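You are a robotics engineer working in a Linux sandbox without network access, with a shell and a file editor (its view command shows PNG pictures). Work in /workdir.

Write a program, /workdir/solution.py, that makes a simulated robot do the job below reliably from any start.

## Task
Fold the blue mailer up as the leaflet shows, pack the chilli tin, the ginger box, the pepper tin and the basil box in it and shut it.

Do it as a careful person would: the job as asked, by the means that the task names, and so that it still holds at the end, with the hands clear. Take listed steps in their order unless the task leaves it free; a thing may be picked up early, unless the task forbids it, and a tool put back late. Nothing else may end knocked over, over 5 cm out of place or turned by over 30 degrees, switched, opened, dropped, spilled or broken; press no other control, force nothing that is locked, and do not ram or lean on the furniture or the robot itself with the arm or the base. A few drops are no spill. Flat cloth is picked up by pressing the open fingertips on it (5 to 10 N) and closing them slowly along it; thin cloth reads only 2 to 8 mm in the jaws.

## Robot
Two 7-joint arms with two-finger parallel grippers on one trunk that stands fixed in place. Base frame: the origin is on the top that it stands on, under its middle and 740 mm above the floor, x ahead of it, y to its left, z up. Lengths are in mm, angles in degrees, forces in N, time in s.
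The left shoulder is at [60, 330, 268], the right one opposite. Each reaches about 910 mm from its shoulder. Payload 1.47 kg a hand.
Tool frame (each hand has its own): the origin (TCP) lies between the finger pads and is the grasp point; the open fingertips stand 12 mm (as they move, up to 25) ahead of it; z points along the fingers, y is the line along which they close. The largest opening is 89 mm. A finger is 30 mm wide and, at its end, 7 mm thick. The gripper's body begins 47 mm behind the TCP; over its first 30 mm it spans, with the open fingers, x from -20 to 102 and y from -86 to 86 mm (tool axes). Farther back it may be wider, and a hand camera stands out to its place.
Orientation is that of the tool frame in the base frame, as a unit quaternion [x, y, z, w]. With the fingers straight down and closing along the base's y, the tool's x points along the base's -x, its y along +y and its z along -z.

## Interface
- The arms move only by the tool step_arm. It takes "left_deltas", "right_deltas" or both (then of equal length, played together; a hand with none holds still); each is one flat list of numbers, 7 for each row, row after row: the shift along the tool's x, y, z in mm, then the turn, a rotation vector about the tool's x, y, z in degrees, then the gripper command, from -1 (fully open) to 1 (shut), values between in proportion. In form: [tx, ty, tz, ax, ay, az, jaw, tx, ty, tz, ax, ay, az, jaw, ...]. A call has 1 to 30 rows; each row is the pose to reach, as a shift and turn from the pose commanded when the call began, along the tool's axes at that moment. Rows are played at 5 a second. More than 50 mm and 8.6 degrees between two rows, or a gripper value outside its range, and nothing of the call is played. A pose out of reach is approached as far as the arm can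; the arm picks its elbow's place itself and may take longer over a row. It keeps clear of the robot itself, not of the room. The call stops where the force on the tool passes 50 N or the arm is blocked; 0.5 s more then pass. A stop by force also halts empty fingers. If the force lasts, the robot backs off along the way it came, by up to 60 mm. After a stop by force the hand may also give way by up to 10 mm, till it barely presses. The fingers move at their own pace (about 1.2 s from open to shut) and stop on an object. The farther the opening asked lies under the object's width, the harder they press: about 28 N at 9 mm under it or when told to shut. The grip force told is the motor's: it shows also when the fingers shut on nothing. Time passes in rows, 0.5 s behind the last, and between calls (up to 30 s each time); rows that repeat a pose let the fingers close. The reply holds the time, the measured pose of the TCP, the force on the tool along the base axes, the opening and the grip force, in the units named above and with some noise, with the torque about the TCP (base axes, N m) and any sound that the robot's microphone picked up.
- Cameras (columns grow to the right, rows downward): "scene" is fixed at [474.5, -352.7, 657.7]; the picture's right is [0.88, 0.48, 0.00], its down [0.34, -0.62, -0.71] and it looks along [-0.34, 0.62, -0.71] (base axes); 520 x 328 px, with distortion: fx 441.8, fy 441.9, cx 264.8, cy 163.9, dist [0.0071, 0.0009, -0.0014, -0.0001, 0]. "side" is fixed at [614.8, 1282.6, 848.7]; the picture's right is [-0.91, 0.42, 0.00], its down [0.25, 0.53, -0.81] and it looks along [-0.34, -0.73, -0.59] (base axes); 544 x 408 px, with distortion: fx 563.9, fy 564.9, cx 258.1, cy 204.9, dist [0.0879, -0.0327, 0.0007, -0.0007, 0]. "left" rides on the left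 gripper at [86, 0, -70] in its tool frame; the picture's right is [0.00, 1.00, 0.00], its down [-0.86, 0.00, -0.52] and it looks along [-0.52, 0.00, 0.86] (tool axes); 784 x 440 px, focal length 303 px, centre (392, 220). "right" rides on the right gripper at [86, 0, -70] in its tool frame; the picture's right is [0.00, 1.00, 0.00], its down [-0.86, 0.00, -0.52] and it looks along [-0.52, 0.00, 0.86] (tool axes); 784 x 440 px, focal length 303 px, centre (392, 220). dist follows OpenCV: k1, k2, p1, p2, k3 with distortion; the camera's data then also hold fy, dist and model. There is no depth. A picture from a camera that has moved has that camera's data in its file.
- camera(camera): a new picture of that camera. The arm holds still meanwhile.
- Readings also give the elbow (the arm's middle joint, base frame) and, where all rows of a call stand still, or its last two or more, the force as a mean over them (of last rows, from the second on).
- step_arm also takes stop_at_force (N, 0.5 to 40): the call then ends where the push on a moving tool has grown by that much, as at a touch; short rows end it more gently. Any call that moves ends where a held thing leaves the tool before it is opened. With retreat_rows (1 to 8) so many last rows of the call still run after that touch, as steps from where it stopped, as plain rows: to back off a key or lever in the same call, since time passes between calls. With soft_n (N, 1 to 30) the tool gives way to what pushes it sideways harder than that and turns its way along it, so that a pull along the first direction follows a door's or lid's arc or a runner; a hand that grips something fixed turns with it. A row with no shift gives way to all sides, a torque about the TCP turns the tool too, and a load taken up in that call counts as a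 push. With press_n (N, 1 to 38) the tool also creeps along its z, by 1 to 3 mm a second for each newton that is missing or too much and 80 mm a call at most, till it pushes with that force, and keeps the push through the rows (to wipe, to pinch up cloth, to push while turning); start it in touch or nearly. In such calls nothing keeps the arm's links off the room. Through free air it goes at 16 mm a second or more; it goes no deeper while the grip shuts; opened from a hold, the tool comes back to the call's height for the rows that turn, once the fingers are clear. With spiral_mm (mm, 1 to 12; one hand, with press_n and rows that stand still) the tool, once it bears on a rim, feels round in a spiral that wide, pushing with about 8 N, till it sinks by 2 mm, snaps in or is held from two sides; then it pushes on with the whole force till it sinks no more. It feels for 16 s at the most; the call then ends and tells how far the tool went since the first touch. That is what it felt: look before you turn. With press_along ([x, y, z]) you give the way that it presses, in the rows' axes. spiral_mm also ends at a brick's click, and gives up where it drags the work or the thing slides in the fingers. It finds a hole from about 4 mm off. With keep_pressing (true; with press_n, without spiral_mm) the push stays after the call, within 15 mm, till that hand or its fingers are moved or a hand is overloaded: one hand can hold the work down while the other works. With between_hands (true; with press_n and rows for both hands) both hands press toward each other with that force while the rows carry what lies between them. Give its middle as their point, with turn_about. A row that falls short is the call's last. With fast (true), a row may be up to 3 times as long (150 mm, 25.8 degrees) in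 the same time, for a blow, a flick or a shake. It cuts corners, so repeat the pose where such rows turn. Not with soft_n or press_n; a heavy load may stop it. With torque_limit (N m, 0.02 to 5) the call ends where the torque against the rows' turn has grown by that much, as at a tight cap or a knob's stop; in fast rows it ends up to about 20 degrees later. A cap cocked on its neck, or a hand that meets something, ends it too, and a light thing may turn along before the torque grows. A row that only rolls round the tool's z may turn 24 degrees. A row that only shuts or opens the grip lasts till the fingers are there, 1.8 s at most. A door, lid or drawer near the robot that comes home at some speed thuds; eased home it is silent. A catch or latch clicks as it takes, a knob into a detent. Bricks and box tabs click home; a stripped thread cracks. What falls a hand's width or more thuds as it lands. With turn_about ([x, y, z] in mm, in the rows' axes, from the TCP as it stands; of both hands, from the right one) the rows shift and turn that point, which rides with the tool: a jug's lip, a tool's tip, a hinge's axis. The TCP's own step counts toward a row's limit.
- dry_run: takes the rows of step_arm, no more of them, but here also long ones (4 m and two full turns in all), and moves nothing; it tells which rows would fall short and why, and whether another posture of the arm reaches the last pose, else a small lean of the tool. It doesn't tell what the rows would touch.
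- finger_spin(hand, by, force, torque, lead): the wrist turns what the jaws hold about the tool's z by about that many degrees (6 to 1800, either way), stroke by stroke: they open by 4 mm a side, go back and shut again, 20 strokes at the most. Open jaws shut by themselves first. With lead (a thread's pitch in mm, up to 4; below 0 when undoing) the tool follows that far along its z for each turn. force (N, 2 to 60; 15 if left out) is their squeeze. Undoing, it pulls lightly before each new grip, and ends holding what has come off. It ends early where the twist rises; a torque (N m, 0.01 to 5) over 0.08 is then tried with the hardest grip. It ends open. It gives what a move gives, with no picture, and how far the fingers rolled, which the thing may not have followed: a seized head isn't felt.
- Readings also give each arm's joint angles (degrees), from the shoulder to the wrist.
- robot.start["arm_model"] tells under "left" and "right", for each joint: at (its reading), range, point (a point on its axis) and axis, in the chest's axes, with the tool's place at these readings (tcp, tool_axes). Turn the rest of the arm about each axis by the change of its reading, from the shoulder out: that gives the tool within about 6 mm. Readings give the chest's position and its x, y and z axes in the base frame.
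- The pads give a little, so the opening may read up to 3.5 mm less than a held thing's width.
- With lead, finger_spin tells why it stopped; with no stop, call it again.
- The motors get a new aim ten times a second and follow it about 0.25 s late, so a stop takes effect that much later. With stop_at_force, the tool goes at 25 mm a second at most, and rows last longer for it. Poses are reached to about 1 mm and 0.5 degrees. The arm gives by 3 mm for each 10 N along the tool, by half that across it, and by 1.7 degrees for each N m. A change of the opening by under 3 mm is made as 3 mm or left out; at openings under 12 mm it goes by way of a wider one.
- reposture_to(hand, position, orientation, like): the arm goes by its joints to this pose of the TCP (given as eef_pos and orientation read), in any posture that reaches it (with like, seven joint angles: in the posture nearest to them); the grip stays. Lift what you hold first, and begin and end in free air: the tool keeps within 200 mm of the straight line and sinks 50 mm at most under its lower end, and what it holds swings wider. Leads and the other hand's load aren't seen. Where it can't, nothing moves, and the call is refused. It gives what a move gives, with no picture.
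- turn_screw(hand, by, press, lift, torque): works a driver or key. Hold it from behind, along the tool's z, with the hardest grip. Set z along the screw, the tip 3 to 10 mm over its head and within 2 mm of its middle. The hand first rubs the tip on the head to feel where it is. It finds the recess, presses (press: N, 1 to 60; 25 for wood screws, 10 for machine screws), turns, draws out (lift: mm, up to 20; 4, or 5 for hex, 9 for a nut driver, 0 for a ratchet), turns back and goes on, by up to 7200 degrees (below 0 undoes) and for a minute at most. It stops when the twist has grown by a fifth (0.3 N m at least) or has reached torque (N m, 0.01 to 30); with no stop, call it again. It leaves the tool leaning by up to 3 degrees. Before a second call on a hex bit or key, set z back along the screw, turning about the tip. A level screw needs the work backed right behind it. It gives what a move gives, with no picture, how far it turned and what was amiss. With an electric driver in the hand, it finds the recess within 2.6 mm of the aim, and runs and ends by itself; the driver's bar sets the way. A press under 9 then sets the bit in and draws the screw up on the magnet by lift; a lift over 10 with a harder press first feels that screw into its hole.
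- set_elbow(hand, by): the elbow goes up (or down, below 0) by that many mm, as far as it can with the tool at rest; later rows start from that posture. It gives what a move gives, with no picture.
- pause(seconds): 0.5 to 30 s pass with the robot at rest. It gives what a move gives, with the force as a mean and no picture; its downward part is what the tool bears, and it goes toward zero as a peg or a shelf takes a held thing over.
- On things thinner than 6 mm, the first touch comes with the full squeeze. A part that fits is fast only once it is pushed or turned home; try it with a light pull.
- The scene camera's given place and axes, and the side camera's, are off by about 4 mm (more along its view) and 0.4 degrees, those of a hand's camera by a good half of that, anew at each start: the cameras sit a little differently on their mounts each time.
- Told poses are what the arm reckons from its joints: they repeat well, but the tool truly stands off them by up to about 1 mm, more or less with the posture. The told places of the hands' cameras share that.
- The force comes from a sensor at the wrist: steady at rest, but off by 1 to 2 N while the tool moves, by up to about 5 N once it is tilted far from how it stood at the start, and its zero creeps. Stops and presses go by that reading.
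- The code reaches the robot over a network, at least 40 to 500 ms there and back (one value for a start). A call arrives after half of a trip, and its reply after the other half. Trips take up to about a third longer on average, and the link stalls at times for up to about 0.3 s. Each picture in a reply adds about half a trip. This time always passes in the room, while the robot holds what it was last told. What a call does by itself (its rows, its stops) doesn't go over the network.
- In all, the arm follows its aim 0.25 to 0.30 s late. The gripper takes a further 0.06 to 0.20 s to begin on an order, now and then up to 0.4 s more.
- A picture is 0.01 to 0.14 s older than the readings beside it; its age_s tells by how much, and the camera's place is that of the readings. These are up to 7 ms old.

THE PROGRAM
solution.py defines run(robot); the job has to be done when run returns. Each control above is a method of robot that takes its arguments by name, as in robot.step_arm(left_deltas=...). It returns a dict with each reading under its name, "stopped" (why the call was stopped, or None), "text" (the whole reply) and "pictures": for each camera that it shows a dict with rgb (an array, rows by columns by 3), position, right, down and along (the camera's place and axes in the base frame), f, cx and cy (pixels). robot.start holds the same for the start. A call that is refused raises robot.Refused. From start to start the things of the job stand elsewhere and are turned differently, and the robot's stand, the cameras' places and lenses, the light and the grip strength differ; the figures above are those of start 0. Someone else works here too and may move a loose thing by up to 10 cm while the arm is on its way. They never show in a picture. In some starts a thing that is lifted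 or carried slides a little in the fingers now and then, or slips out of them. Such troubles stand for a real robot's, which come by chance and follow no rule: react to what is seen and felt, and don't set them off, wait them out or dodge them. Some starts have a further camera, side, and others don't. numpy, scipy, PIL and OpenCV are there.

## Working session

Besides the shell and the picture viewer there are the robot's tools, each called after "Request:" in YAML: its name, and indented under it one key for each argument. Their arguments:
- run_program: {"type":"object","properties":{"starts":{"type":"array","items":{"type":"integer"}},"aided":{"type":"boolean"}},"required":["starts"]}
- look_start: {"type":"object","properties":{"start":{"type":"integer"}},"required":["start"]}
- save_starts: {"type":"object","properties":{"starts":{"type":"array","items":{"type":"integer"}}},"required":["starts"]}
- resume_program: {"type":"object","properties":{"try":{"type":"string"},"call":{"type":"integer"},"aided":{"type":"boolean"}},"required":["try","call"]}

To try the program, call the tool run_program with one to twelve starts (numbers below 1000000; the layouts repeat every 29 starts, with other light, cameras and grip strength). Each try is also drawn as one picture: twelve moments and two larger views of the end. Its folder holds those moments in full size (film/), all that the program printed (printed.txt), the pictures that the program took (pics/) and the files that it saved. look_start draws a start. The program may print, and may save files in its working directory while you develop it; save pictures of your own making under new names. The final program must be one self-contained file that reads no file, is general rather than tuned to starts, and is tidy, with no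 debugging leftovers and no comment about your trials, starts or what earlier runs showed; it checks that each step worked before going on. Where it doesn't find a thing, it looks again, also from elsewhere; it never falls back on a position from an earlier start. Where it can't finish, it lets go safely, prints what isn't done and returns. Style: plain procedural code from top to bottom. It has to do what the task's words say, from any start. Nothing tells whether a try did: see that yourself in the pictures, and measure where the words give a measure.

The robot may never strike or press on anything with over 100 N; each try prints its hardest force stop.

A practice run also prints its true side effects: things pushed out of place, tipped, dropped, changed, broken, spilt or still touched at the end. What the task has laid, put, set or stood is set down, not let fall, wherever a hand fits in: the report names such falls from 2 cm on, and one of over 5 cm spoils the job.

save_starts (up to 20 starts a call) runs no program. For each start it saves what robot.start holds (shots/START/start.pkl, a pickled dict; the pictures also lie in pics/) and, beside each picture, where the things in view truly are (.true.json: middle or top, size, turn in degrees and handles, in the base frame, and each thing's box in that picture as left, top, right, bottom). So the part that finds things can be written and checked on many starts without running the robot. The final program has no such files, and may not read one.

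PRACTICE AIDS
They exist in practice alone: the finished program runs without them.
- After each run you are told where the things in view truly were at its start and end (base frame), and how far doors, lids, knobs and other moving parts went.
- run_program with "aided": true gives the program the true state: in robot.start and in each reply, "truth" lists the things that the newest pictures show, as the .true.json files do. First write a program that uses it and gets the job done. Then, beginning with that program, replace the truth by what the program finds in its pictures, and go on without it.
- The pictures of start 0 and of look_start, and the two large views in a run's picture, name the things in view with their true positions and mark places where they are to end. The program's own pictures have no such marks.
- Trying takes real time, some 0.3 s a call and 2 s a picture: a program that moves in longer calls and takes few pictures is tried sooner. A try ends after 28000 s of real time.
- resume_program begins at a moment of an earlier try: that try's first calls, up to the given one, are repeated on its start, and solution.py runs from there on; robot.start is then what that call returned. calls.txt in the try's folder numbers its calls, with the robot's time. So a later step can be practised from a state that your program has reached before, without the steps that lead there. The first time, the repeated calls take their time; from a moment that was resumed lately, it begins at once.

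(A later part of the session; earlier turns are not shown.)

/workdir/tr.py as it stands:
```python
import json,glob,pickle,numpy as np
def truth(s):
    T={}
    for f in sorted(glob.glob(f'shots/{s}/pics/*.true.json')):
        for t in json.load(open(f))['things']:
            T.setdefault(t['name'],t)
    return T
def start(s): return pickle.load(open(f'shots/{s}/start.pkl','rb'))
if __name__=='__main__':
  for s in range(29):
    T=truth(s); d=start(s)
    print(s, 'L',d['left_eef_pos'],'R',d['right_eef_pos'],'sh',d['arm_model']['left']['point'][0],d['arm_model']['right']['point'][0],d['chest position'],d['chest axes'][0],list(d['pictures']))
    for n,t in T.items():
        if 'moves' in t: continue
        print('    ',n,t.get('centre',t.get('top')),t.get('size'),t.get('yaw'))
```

View /tmp/m0.png

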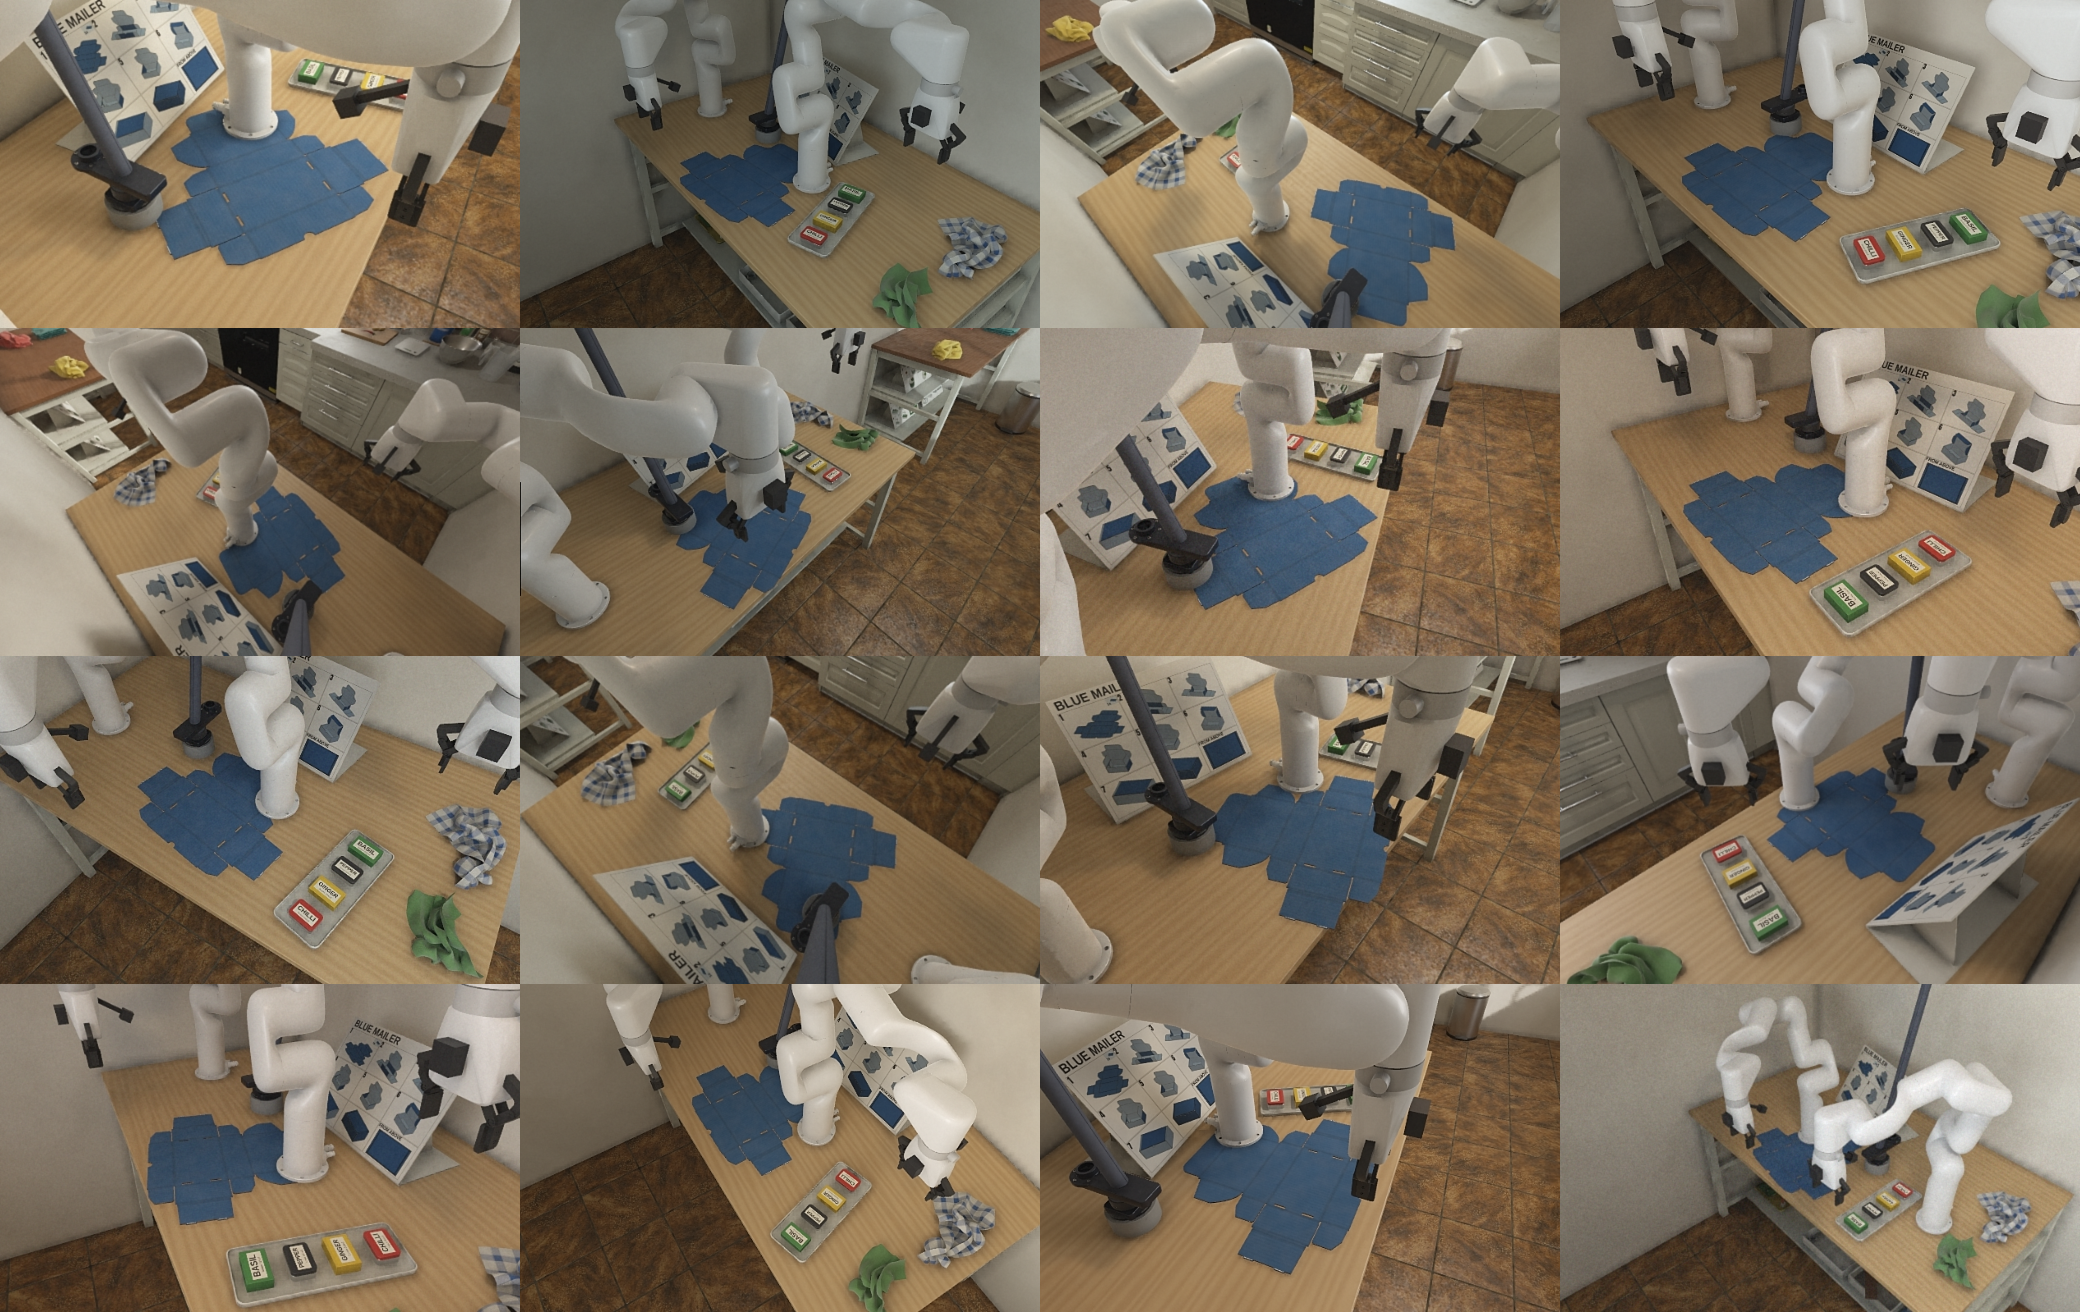

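View /tmp/m1.png

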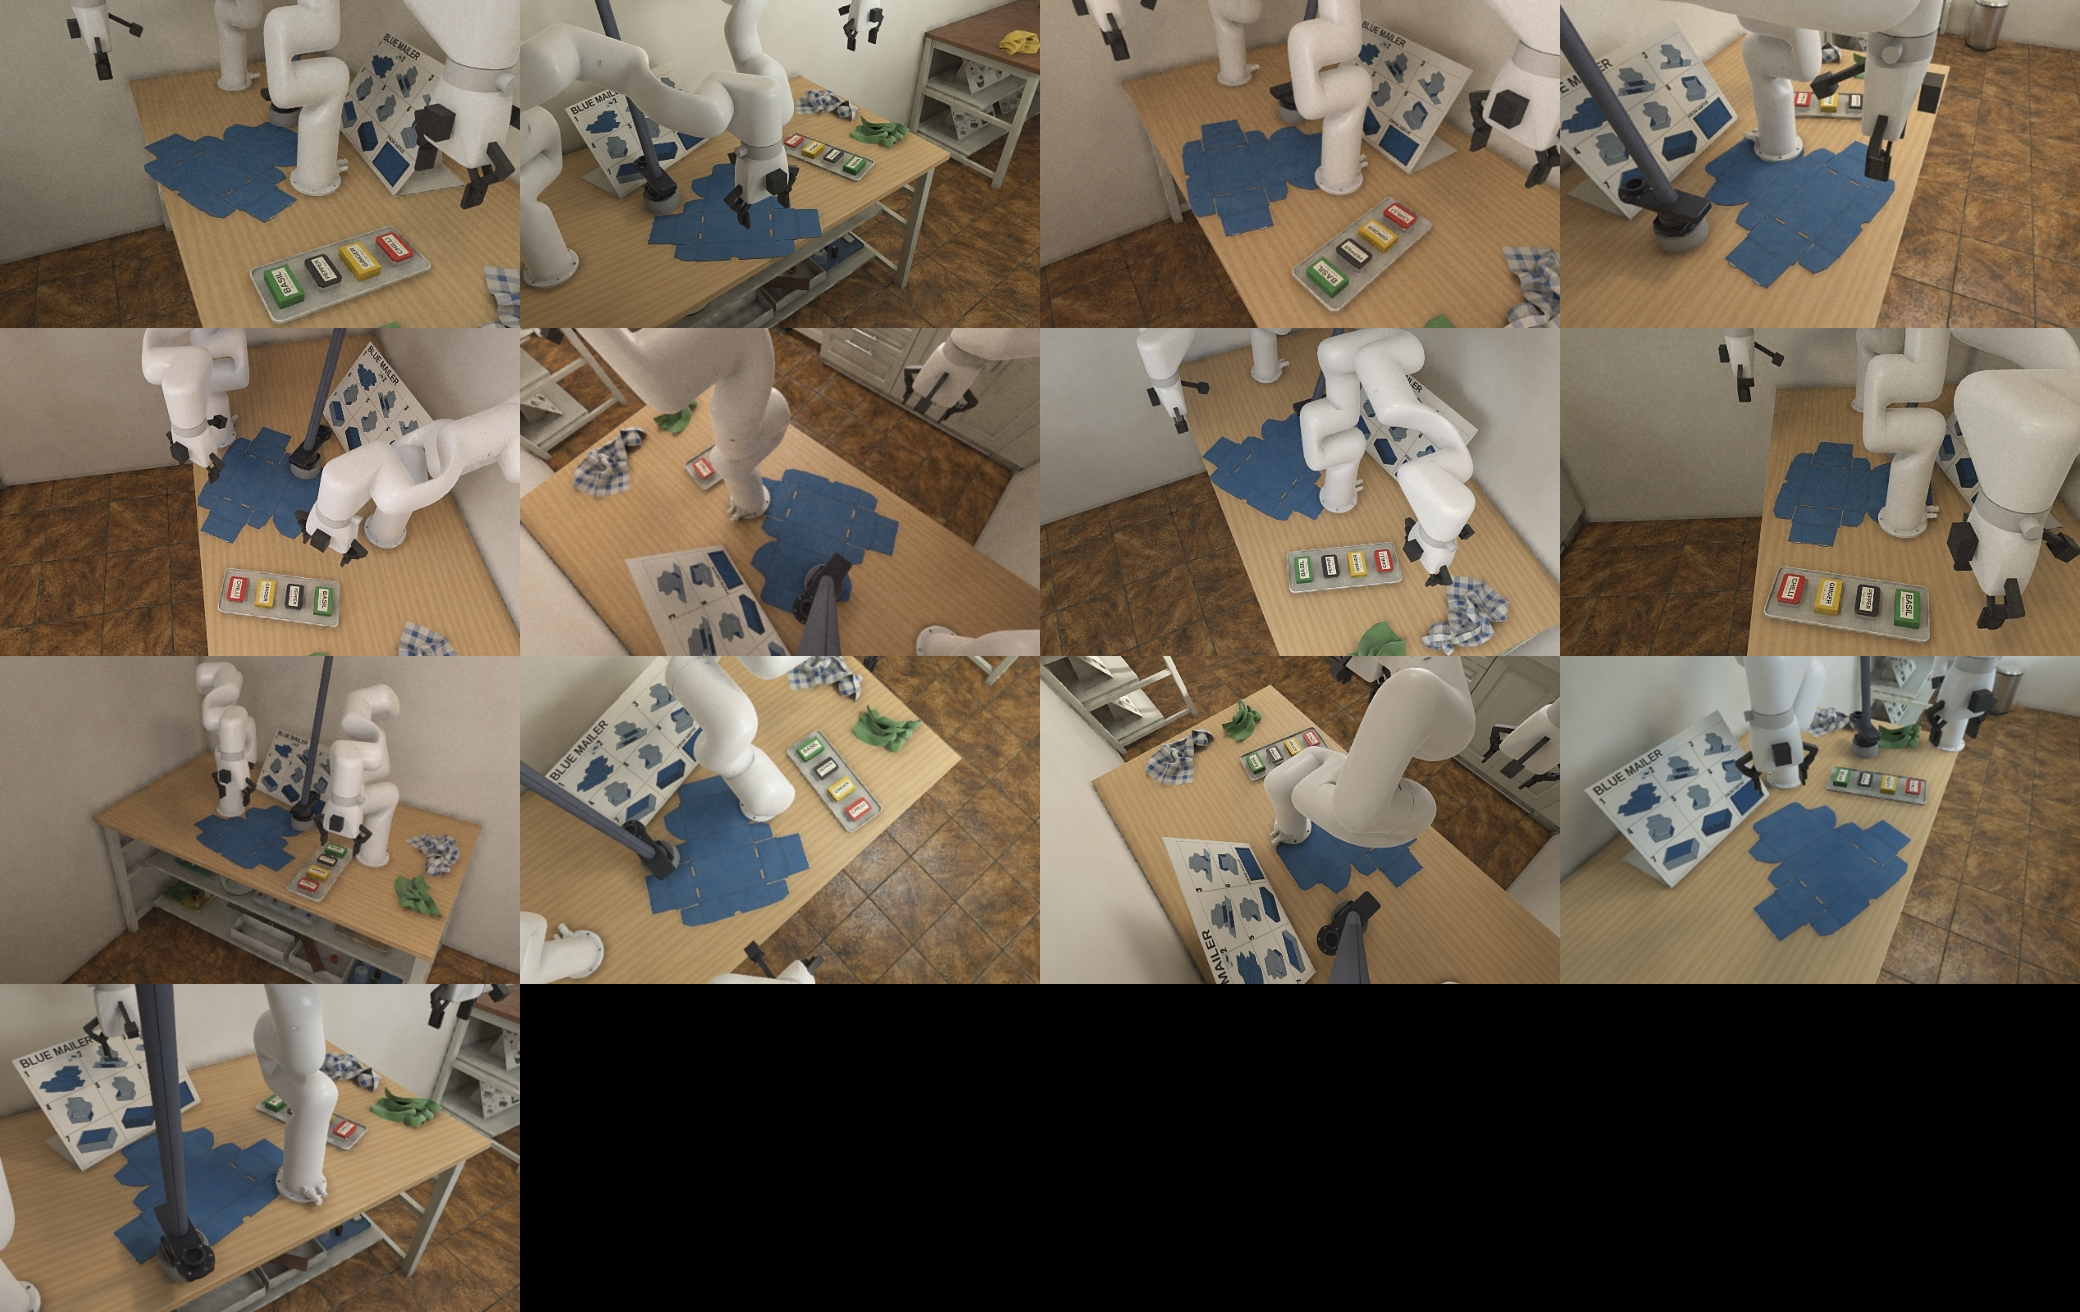

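```bash
cd /workdir; cat > t2.py <<'E'
from tr import *
import collections
A=collections.defaultdict(list)
names=collections.Counter()
for s in range(29):
    T=truth(s); d=start(s)
    m=T.get('blue mailer'); 
    g=lambda n:(T[n]['centre'][:2],T[n].get('yaw')) if n in T else None
    print(s,'M',g('blue mailer'),m and m['size'],'tray',g('white parts tray'),'leaf',g('mailer leaflet'),'L',np.round(d['left_eef_pos']),'R',np.round(d['right_eef_pos']),len(d['pictures']))
    for n in T: names[n]+=1
    if not m: continue
    a=np.radians(m['yaw']); R=np.array([[np.cos(a),np.sin(a),0],[-np.sin(a),np.cos(a),0],[0,0,1]]); c=np.array(m['centre'])*[1,1,0]
    for n,t in T.items():
        if 'moves' in t:
            A[n].append(np.r_[R@(t['centre']-c),R@(t['pivot']-c),R@t['axis'],R@(t.get('handles',[c])[0]-c),t['now'],t['shut_open']])
np.set_printoptions(precision=1,suppress=True,linewidth=200)
for n,v in A.items(): print(f'{n:35s}',len(v),np.mean(v,0))
print(names)
E
python3 t2.py
```

```text
0 M ([214.0, 170.0], 56.0) [206.0, 123.0, 3.0] tray ([223.0, 585.0], 97.0) leaf None L [ 69. 730. 265.] R [462.  27. 291.] 4
1 M ([277.0, 184.0], 96.0) [206.0, 123.0, 3.0] tray None leaf None L [ 68. 731. 333.] R [462.  38. 245.] 4
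2 M ([296.0, 37.0], 117.0) [206.0, 123.0, 3.0] tray ([246.0, 576.0], -92.0) leaf None L [ 68. 730. 254.] R [461.  39. 257.] 4
3 M ([258.0, 160.0], 91.0) [206.0, 123.0, 3.0] tray ([125.0, 590.0], 63.0) leaf None L [ 69. 730. 244.] R [390.  39. 277.] 4
4 M ([200.0, 175.0], 76.0) [206.0, 123.0, 3.0] tray ([200.0, 585.0], -73.0) leaf None L [ 68. 730. 312.] R [458.  65. 267.] 4
5 M ([229.0, 147.0], 108.0) [206.0, 123.0, 3.0] tray ([105.0, 523.0], 89.0) leaf None L [ 68. 731. 325.] R [390.  31. 335.] 4
6 M ([177.0, 145.0], 53.0) [206.0, 123.0, 3.0] tray ([172.0, 516.0], -97.0) leaf None L [ 68. 731. 295.] R [386.  66. 335.] 4
7 M ([311.0, 229.0], 95.0) [206.0, 123.0, 3.0] tray ([180.0, 569.0], -91.0) leaf None L [ 69. 731. 236.] R [387.  61. 301.] 4
8 M ([214.0, 189.0], 81.0) [206.0, 123.0, 3.0] tray ([208.0, 588.0], 79.0) leaf None L [ 68. 731. 342.] R [460.  54. 267.] 4
9 M ([193.0, 136.0], 118.0) [206.0, 123.0, 3.0] tray ([122.0, 620.0], 95.0) leaf None L [ 68. 730. 242.] R [390.  37. 316.] 4
10 M ([260.0, 200.0], 110.0) [206.0, 123.0, 3.0] tray ([179.0, 548.0], 102.0) leaf None L [ 68. 731. 342.] R [461.  32. 323.] 4
11 M ([111.0, -209.0], -46.0) [206.0, 123.0, 3.0] tray ([391.0, -447.0], -57.0) leaf ([442.0, 63.0], -52.0) L [386. -70. 340.] R [ 326. -452.  248.] 4
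12 M ([278.0, 186.0], 77.0) [206.0, 123.0, 3.0] tray ([181.0, 612.0], -102.0) leaf None L [ 68. 730. 325.] R [462.  25. 249.] 4
13 M ([245.0, 150.0], 90.0) [206.0, 123.0, 3.0] tray ([205.0, 579.0], -74.0) leaf None L [ 69. 730. 304.] R [462.  42. 235.] 4
14 M ([300.0, 233.0], 89.0) [206.0, 123.0, 3.0] tray ([197.0, 548.0], -62.0) leaf None L [ 68. 730. 268.] R [459.  58. 256.] 4
15 M ([226.0, -252.0], 83.0) [206.0, 123.0, 3.0] tray ([162.0, 166.0], -91.0) leaf None L [427. 176. 272.] R [ 451. -243.  238.] 4
16 M ([286.0, 195.0], 115.0) [206.0, 123.0, 3.0] tray ([150.0, 617.0], -89.0) leaf None L [ 68. 730. 272.] R [495.  19. 249.] 4
17 M ([219.0, 118.0], 55.0) [206.0, 123.0, 3.0] tray ([118.0, 537.0], -73.0) leaf None L [ 69. 730. 342.] R [460.  50. 267.] 4
18 M ([282.0, 146.0], 76.0) [206.0, 123.0, 3.0] tray ([146.0, 553.0], -79.0) leaf None L [ 68. 731. 343.] R [462.   3. 334.] 4
19 M ([230.0, 187.0], 74.0) [206.0, 123.0, 3.0] tray ([157.0, 572.0], -74.0) leaf None L [ 68. 730. 316.] R [388.  46. 307.] 4
20 M ([153.0, -122.0], 12.0) [206.0, 123.0, 3.0] tray ([426.0, 193.0], 28.0) leaf None L [374. 273. 312.] R [381. -89. 334.] 4
21 M ([168.0, 130.0], 110.0) [206.0, 123.0, 3.0] tray ([158.0, 496.0], -100.0) leaf None L [ 69. 730. 339.] R [458.  67. 271.] 4
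22 M ([249.0, 153.0], 123.0) [206.0, 123.0, 3.0] tray ([158.0, 562.0], -107.0) leaf None L [ 69. 730. 291.] R [461.  41. 265.] 4
23 M ([251.0, 170.0], 78.0) [206.0, 123.0, 3.0] tray ([226.0, 573.0], 77.0) leaf None L [ 68. 730. 241.] R [461.  38. 241.] 4
24 M ([230.0, -156.0], 80.0) [206.0, 123.0, 3.0] tray ([233.0, 204.0], 91.0) leaf None L [439. 334. 292.] R [386. -70. 300.] 4
25 M ([159.0, 117.0], 64.0) [206.0, 123.0, 3.0] tray ([158.0, 544.0], 84.0) leaf None L [ 68. 731. 343.] R [455.  85. 290.] 4
26 M ([256.0, 196.0], 84.0) [206.0, 123.0, 3.0] tray ([230.0, 594.0], 79.0) leaf None L [354. 400. 342.] R [463.  16. 301.] 4
27 M ([498.0, -298.0], 112.0) [206.0, 123.0, 3.0] tray None leaf None L [463. -20. 338.] R [ 420. -413.  277.] 4
28 M ([149.0, -129.0], -75.0) [206.0, 123.0, 3.0] tray None leaf ([543.0, -30.0], -69.0) L [458. -66. 261.] R [  69. -730.  342.] 4
blue mailer front wall              26 [ -0.1 -92.8   2.   -0.1 -61.5   2.   -1.    0.    0.    0.    0.    0.    0.   90.    0. ]
blue mailer right front ear         21 [127.3 -91.9   2.   99.9 -94.    2.   -0.   -1.    0.  149.2 -88.    2.    0.   90.    0. ]
blue mailer left front ear          25 [-127.4  -91.6    2.   -99.9  -93.7    2.     0.     1.     0.  -149.5  -87.7    2.     0.    90.     0. ]
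blue mailer right outer wall        13 [135.2   0.    2.  103.2  -0.1   2.    0.   -1.    0.    0.    0.    0.    0.   90.    0. ]
blue mailer right wall top          9 [169.7  -0.    2.  166.4   0.3   2.    0.   -1.    0.    0.    0.    0.    0.   90.    0. ]
blue mailer left outer wall         25 [-135.     0.2    2.  -103.2    0.1    2.     0.     1.     0.     0.     0.     0.     0.    90.     0. ]
blue mailer right inner wall        9 [204.1   0.1   2.  173.1   0.    2.    0.   -1.    0.  227.3   0.3   2.    0.   90.    0. ]
blue mailer left wall top           21 [-169.8    0.3    2.  -166.3    0.2    2.     0.     1.     0.     0.     0.     0.     0.    90.     0. ]
blue mailer left inner wall         20 [-204.1    0.3    2.  -173.     0.1    2.     0.     1.     0.  -227.4    0.3    2.     0.    90.     0. ]
blue mailer left back ear           17 [-127.2   91.8    2.   -99.6   93.9    2.     0.     1.     0.  -149.2   88.     2.     0.    90.     0. ]
blue mailer back wall               11 [ 0.2 92.9  2.   0.2 61.3  2.   1.  -0.   0.   0.   0.   0.   0.  90.   0. ]
blue mailer right back ear          5 [127.7  91.2   2.  100.4  93.2   2.   -0.   -1.    0.  149.8  87.1   2.    0.   90.    0. ]
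blue mailer tuck flap               3 [  1.4 272.4   2.    1.  244.    2.    1.   -0.    0.    1.3 292.    2.    0.   90.    0. ]
blue mailer right lid wing          4 [115.8 184.8   2.   92.5 182.5   2.   -0.   -1.    0.  138.6 197.6   2.    0.   90.    0. ]
blue mailer lid                     3 [  1.1 184.5   2.    0.4 124.4   2.    1.   -0.    0.    0.    0.    0.    0.   90.    0. ]
blue mailer left lid wing           2 [-113.7  185.9    2.   -90.7  183.5    2.     0.     1.     0.  -136.1  199.3    2.     0.    90.     0. ]
Counter({'blue mailer': 29, 'chilli tin': 29, 'blue mailer inside': 29, 'ginger box': 29, 'pepper tin': 29, 'basil box': 29, 'white parts tray': 26, 'blue mailer front wall': 26, 'blue mailer left front ear': 25, 'blue mailer left outer wall': 25, 'green napkin': 24, 'blue checked towel': 22, 'blue mailer right front ear': 21, 'blue mailer left wall top': 21, 'blue mailer left inner wall': 20, 'blue mailer left back ear': 17, 'blue mailer right outer wall': 13, 'blue mailer back wall': 11, 'blue mailer right wall top': 9, 'blue mailer right inner wall': 9, 'blue mailer right back ear': 5, 'blue mailer right lid wing': 4, 'blue mailer tuck flap': 3, 'blue mailer lid': 3, 'mailer leaflet': 2, 'blue mailer left lid wing': 2})
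```

```bash
cd /workdir; mkdir -p dev; cat > dev/lib0.py <<'E'
import numpy as np, cv2, pickle, json
from scipy.spatial.transform import Rotation as Rot, Slerp
np.set_printoptions(precision=1,suppress=True,linewidth=200)
S={}
def unit(v):
    v=np.asarray(v,float); return v/np.linalg.norm(v)
def frame(z,x):
    z=unit(z); x=np.asarray(x,float); x=unit(x-z*(x@z)); return np.column_stack([x,np.cross(z,x),z])
def init(robot):
    S['robot']=robot; S['r']=robot.start; S['T']={}
    for h in('left','right'):
        S[h]=meas(h); S[h+'jaw']=robot.start[h+'_opening']
    note(robot.start)
def note(r):
    if 'left_eef_pos' in r: S['r']=r
    t=r.get('truth')
    if t:
        if isinstance(t,dict): t=t.get('things',[])
        for a in t: S['T'][a['name']]=a
def meas(h):
    r=S['r']; return np.array(r[h+'_eef_pos'],float),Rot.from_quat(r[h+'_orientation']).as_matrix()
def jawcmd(mm): return float(np.clip(1-2*mm/88.8,-1,1))
def interp(a,b,n):
    rv=Rot.from_matrix(a[1].T@b[1]).as_rotvec()
    return [(a[0]+(b[0]-a[0])*k/n,a[1]@Rot.from_rotvec(rv*k/n).as_matrix()) for k in range(1,n+1)]
def nsteps(a,b,mm,deg):
    return max(1,int(np.ceil(max(np.linalg.norm(b[0]-a[0])/mm,np.degrees(Rot.from_matrix(a[1].T@b[1]).magnitude())/deg))))
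def play(paths,**kw):
    n=max(len(p) for p in paths.values())
    for h in paths: paths[h]=paths[h]+[paths[h][-1]]*(n-len(paths[h]))
    for i in range(0,n,30):
        args={}
        for h,p in paths.items():
            p0,R0=S[h]; rows=[]
            for q in p[i:i+30]:
                if len(q)>2: S[h+'jaw']=q[2]
                rows+=list(R0.T@(q[0]-p0))+list(np.degrees(Rot.from_matrix(R0.T@q[1]).as_rotvec()))+[jawcmd(S[h+'jaw'])]
            args[h+'_deltas']=[float(v) for v in rows]
        r=S['robot'].step_arm(**args,**kw); note(r)
        for h,p in paths.items():
            S[h]=p[i:i+30][-1][:2]
            m=meas(h)
            print(f"t={r['time_s']:.1f}",h,m[0],'err',m[0]-S[h][0],round(np.degrees(Rot.from_matrix(m[1].T@S[h][1]).magnitude()),1),'F',r[h+'_contact_force'],'op',r[h+'_opening'],r['stopped'] or '',{k:v for k,v in r.items() if 'sound' in k or 'heard' in k} or '')
            if r['stopped']: S[h]=m
        if r['stopped']: break
    return r
def path(h,wps,mm=40,deg=8):
    a=S[h]; out=[]
    for w in wps:
        b=(np.asarray(w[0],float),a[1] if w[1] is None else w[1])
        seg=interp(a,b,nsteps(a,b,mm,deg))
        if len(w)>2: seg=[s+(w[2],) for s in seg]
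        out+=seg; a=b
    return out
def move(h,p,R=None,jaw=None,mm=40,deg=8,**kw):
    return play({h:path(h,[(p,R) if jaw is None else (p,R,jaw)],mm,deg)},**kw)
def pic(c):
    r=S['robot'].camera(camera=c); note(r); return r['pictures'][c]
CAMP=np.array([86,0,-70.]); CAMR=np.array([[0,1,0],[-.8564,0,-.5164],[-.5164,0,.8564]]).T
def campose(eye,at,down):
    a=unit(np.asarray(at,float)-eye); d=np.asarray(down,float); d=unit(d-a*(d@a))
    R=np.column_stack([np.cross(d,a),d,a])@CAMR.T
    R=Rot.from_matrix(R).as_matrix()
    return np.asarray(eye,float)-R@CAMP,R
E
cat > dev/e1.py <<'E'
def run(robot):
    init(robot)
    print(robot.start.get('truth'))
    p,R=campose([90,130,300],[-150,170,130],[0,0,-1])
    r=move('right',[350,100,300],frame([0,0,-1],[0,1,0]))
    print(r['text'],r.keys(),r['pictures'].keys())
    pic('right')
    p,R=campose([214,170,330],[214,170,0],[1,0,0])
    r=move('right',p,R); pic('right')
    p,R=campose([214,60,170],[214,60,0],[1,0,0])
    r=move('right',p,R); pic('right')
    p,R=campose([70,160,260],[-150,170,130],[0,0,1])
    print(p,R)
    p,R=campose([70,160,260],[-150,170,130],[0,0,-1])
    print(p,R)
    r=move('right',[300,100,300],frame([0,0,-1],[-1,0,0]))
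    r=move('right',p+[150,0,50],R); pic('right')
    r=move('right',p,R); pic('right'); pic('scene'); pic('side')
    print(r['text'])
E
cat dev/lib0.py dev/e1.py > solution.py
```

```text
(no output)
```

Request:
run_program:
  starts: [0]
  aided: true

```text
start 0: the program ran to its end; ended at 16 s after 13 calls; force stops 0; side effects: none; picture: runs/003_start0/film.png
truly, at the start (base frame, mm): blue mailer middle [214.0, 170.0, 2.0], turned 56.0 degrees; chilli tin middle [342.0, 600.0, 15.0], turned 97.0 degrees; blue mailer inside top [211.0, 172.0, 3.0], turned 56.0 degrees; ginger box middle [262.0, 590.0, 15.0], turned 97.0 degrees; pepper tin middle [183.0, 580.0, 15.0], turned 97.0 degrees; basil box middle [103.0, 570.0, 15.0], turned 97.0 degrees; green napkin middle [203.0, 836.0, 18.0], its own corners [[233.0, 820.0, 1.0], [243.0, 941.0, 10.0], [107.0, 831.0, 51.0], [133.0, 759.0, 1.0]], 30% lying open; blue checked towel middle [-76.0, 843.0, 16.0], its own corners [[58.0, 832.0, 1.0], [13.0, 906.0, 5.0], [-216.0, 831.0, 3.0], [-114.0, 706.0, 1.0]], 30% lying open; white parts tray middle [223.0, 585.0, 6.0], turned 97.0 degrees; blue mailer front wall middle [291.0, 119.0, 2.0], turned to 0.0 degrees (shut 90.0, open 0.0); blue mailer right front ear middle [361.0, 226.0, 2.0], turned to -0.0 degrees (shut 90.0, open 0.0); blue mailer left front ear middle [220.0, 13.0, 2.0], turned to -0.0 degrees (shut 90.0, open 0.0); blue mailer right outer wall middle [289.0, 283.0, 2.0], turned to 0.0 degrees (shut 90.0, open 0.0); blue mailer right wall top middle [308.0, 312.0, 2.0], turned to 0.0 degrees (shut 90.0, open 0.0); blue mailer left outer wall middle [139.0, 58.0, 2.0], turned to 0.0 degrees (shut 90.0, open 0.0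); blue mailer right inner wall middle [327.0, 340.0, 2.0], turned to 0.0 degrees (shut 90.0, open 0.0)
truly, at the end (base frame, mm): blue mailer middle [214.0, 170.0, 2.0], turned 56.0 degrees; chilli tin middle [342.0, 600.0, 15.0], turned 97.0 degrees; blue mailer inside top [211.0, 172.0, 3.0], turned 56.0 degrees; ginger box middle [262.0, 590.0, 15.0], turned 97.0 degrees; pepper tin middle [183.0, 580.0, 15.0], turned 97.0 degrees; basil box middle [103.0, 570.0, 15.0], turned 97.0 degrees; blue mailer left lid wing middle [-4.0, 177.0, 2.0], turned to 0.0 degrees (shut 90.0, open 0.0); blue mailer left back ear middle [67.0, 115.0, 2.0], turned to 0.0 degrees (shut 90.0, open 0.0); blue mailer lid middle [60.0, 272.0, 2.0], turned to -0.0 degrees (shut 90.0, open 0.0); blue mailer back wall middle [136.0, 222.0, 2.0], turned to -0.0 degrees (shut 90.0, open 0.0); blue mailer tuck flap middle [-13.0, 321.0, 2.0], turned to -0.0 degrees (shut 90.0, open 0.0); mailer leaflet middle [-196.0, 272.0, 133.0], turned 93.0 degrees; blue mailer left outer wall middle [139.0, 58.0, 2.0], turned to 0.0 degrees (shut 90.0, open 0.0); blue mailer left wall top middle [120.0, 29.0, 2.0], turned to 0.0 degrees (shut 90.0, open 0.0); blue mailer left inner wall middle [101.0, 0.0, 2.0], turned to 0.0 degrees (shut 90.0, open 0.0); blue mailer right lid wing middle [123.0, 369.0, 2.0], turned to 0.0 degrees (shut 90.0, open 0.0)
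truly, parts that move: blue mailer front wall turns from 90 (shut) to 0 (open) degrees: 0 at the start, 0 to 0 on the way, 0 at the end; blue mailer right front ear turns from 90 (shut) to 0 (open) degrees: -0 at the start, -0 to -0 on the way, -0 at the end; blue mailer left front ear turns from 90 (shut) to 0 (open) degrees: -0 at the start, -0 to -0 on the way, -0 at the end; blue mailer right outer wall turns from 90 (shut) to 0 (open) degrees: 0 at the start, 0 to 0 on the way, 0 at the end; blue mailer right wall top turns from 90 (shut) to 0 (open) degrees: 0 at the start, 0 to 0 on the way, 0 at the end; blue mailer left outer wall turns from 90 (shut) to 0 (open) degrees: 0 at the start, 0 to 0 on the way, 0 at the end; blue mailer right inner wall turns from 90 (shut) to 0 (open) degrees: 0 at the start, 0 to 0 on the way, 0 at the end; blue mailer left wall top turns from 90 (shut) to 0 (open) degrees: 0 at the start, 0 to 0 on the way, 0 at the end
]
left_orientation: [0.0, 1.0, -0.002, 0.0]
left_contact_force: [0.0, 0.0, 0.0]
left_torque: [0.0, 0.0, 0.0]
left_opening: 88.8
left_grip_force: 0.2
left_joint angles: [-86.9, -14.5, -1.7, 125.9, -0.4, 68.8, 91.6]
left_elbow: [56.9, 308.0, 565.0]
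right_eef_pos: [350.0, 100.3, 300.2]
right_orientation: [0.707, 0.707, 0.0, 0.001]
right_contact_force: [0.6, 0.1, 0.6]
right_torque: [-0.02, 0.09, 0.01]
right_opening: 88.8
right_grip_force: 0.1
right_joint angles: [46.0, 7.9, 10.9, 95.6, -1.6, 76.6, -32.8]
right_elbow: [116.1, -257.0, 551.1]
right joints allow a turn about the tool's z of: [210.0, -140.0]
chest position: [-0.1, -0.1, 268.0]
chest axes: [[1.0, 0.0, 0.0], [0.0, 1.0, 0.0], [0.0, 0.0, 1.0]] dict_keys(['stopped', 'text', 'time_s', 'left_eef_pos', 'left_orientation', 'left_contact_force', 'left_torque', 'left_opening', 'left_grip_force', 'left_joint angles', 'left_elbow', 'right_eef_pos', 'right_orientation', 'right_contact_force', 'right_torque', 'right_opening', 'right_grip_force', 'right_joint angles', 'right_elbow', "right joints allow a turn about the tool's z of", 'chest position', 'chest axes', 'truth', 'pictures']) dict_keys([])
t=6.4 right [251.7 169.8 225.4] err [ 0.2 -0.2 -0.2] 0.3 F [-0.9, 0.3, 0.1] op 88.8  
t=8.3 right [251.6  60.2  66.2] err [0.1 0.2 0.6] 0.5 F [-0.5, -0.5, 0.4] op 88.8  
[-38.8 164.9 239.2] [[ 0.9 -0.  -0.5]
 [-0.  -1.   0. ]
 [-0.5 -0.  -0.9]]
[ -0.7 163.2 174.7] [[ 0.  0. -1.]
 [-0.  1.  0.]
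 [ 1. -0.  0.]]
t=10.6 right [299.4 100.4 299.9] err [-0.6  0.4 -0.1] 0.3 F [0.1, -0.2, 0.2] op 88.8  
t=13.7 right [149.  163.6 225.5] err [-0.3  0.4  0.8] 0.2 F [-0.9, -0.1, 0.3] op 88.8  
t=15.3 right [ -1.1 163.4 174.4] err [-0.4  0.2 -0.3] 0.2 F [-0.7, -0.4, 0.7] op 88.8  
time_s: 15.3
left_eef_pos: [68.8, 729.8, 265.1]
left_orientation: [0.0, 1.0, -0.002, 0.0]
left_contact_force: [-0.1, -0.1, 0.0]
left_torque: [0.01, -0.01, 0.0]
left_opening: 88.8
left_grip_force: 0.0
left_joint angles: [-86.8, -14.5, -1.8, 125.9, -0.4, 68.8, 91.6]
left_elbow: [56.9, 308.0, 565.0]
right_eef_pos: [-1.1, 163.4, 174.4]
right_orientation: [-0.015, -0.703, -0.016, 0.711]
right_contact_force: [-0.7, -0.4, 0.7]
right_torque: [0.0, -0.09, -0.02]
right_opening: 88.8
right_grip_force: 0.1
right_joint angles: [40.2, 41.6, 32.2, 109.5, 60.7, 86.8, -141.4]
right_elbow: [215.9, -162.1, 458.0]
right joints allow a turn about the tool's z of: [320.0, -90.0]
chest position: [-0.1, -0.1, 268.0]
chest axes: [[1.0, 0.0, 0.0], [0.0, 1.0, 0.0], [0.0, 0.0, 1.0]]
```

```bash
cd /workdir; ls -R runs/003_start0; cat runs/003_start0/calls.txt; head -c 600 runs/003_start0/printed.txt
```

```text
runs/003_start0:
calls.txt
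film
film.png
pics
printed.txt
solution.py

runs/003_start0/film:
00_0s.png
01_0s.png
02_6s.png
03_6s.png
04_6s.png
05_14s.png
06_14s.png
07_16s.png
08_16s.png
09_16s.png
10_16s.png
11_16s.png

runs/003_start0/pics:
000_left.json
000_left.png
000_right.json
000_right.png
000_scene.json
000_scene.png
000_side.json
000_side.png
002_right.json
002_right.png
005_right.json
005_right.png
007_right.json
007_right.png
011_right.json
011_right.png
013_right.json
013_right.png
014_scene.json
014_scene.png
015_side.json
015_side.png
1 3.0 s step_arm
2 3.2 s camera
3 6.4 s step_arm
4 6.5 s camera
5 8.3 s step_arm
6 8.4 s camera
7 10.6 s step_arm
8 13.7 s step_arm
9 13.8 s camera
10 15.3 s step_arm
11 15.5 s camera
12 15.7 s camera
13 16.0 s camera
[{'name': 'blue mailer', 'centre': [214.0, 170.0, 2.0], 'size': [206.0, 123.0, 3.0], 'yaw': 56.0, 'tilt': 0, 'foot_top_z': [0.0, 3.0]}, {'name': 'chilli tin', 'centre': [342.0, 600.0, 15.0], 'size': [70.0, 48.0, 22.0], 'yaw': 97.0, 'tilt': 0, 'foot_top_z': [4.0, 26.0]}, {'name': 'blue mailer inside', 'top': [211.0, 172.0, 3.0], 'size': [162.0, 96.0], 'yaw': 56.0}, {'name': 'ginger box', 'centre': [262.0, 590.0, 15.0], 'size': [75.0, 48.0, 22.0], 'yaw': 97.0, 'tilt': 0, 'foot_top_z': [4.0, 26.0]}, {'name': 'pepper tin', 'centre': [183.0, 580.0, 15.0], 'size': [70.0, 48.0, 22.0], 'yaw': 97.0, 't
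```

View /workdir/runs/003_start0/film.png

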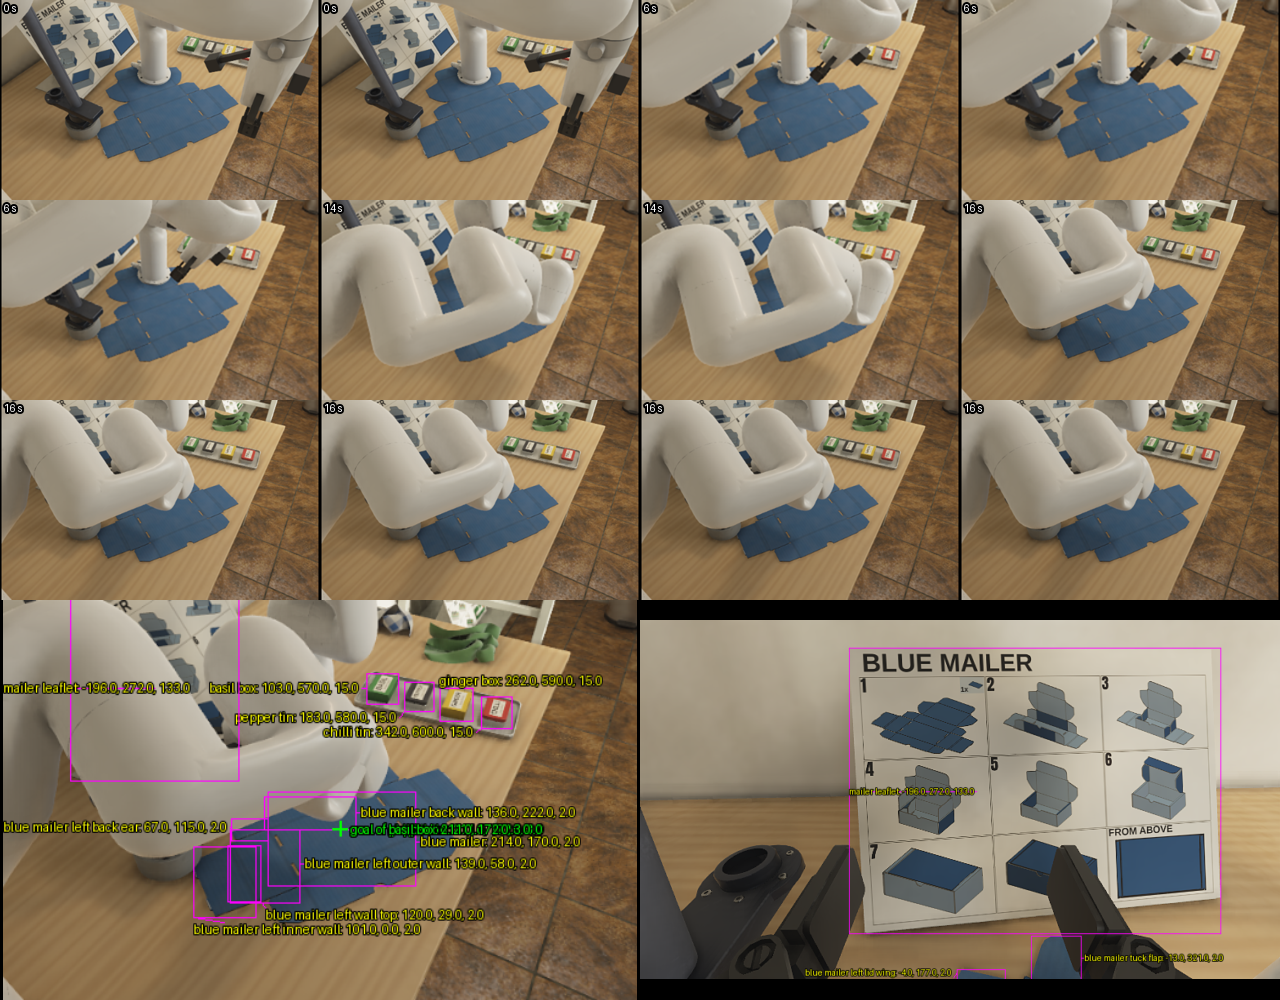

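```bash
cd /workdir; python3 -c "
from PIL import Image
im=Image.open('runs/003_start0/pics/013_right.png').crop((250,20,730,400)).resize((1680,1330),Image.LANCZOS); im.save('/tmp/a.png')
im=Image.open('runs/003_start0/pics/005_right.png').resize((1568,880),Image.LANCZOS); im.save('/tmp/b.png')
"
```

```text
(no output)
```

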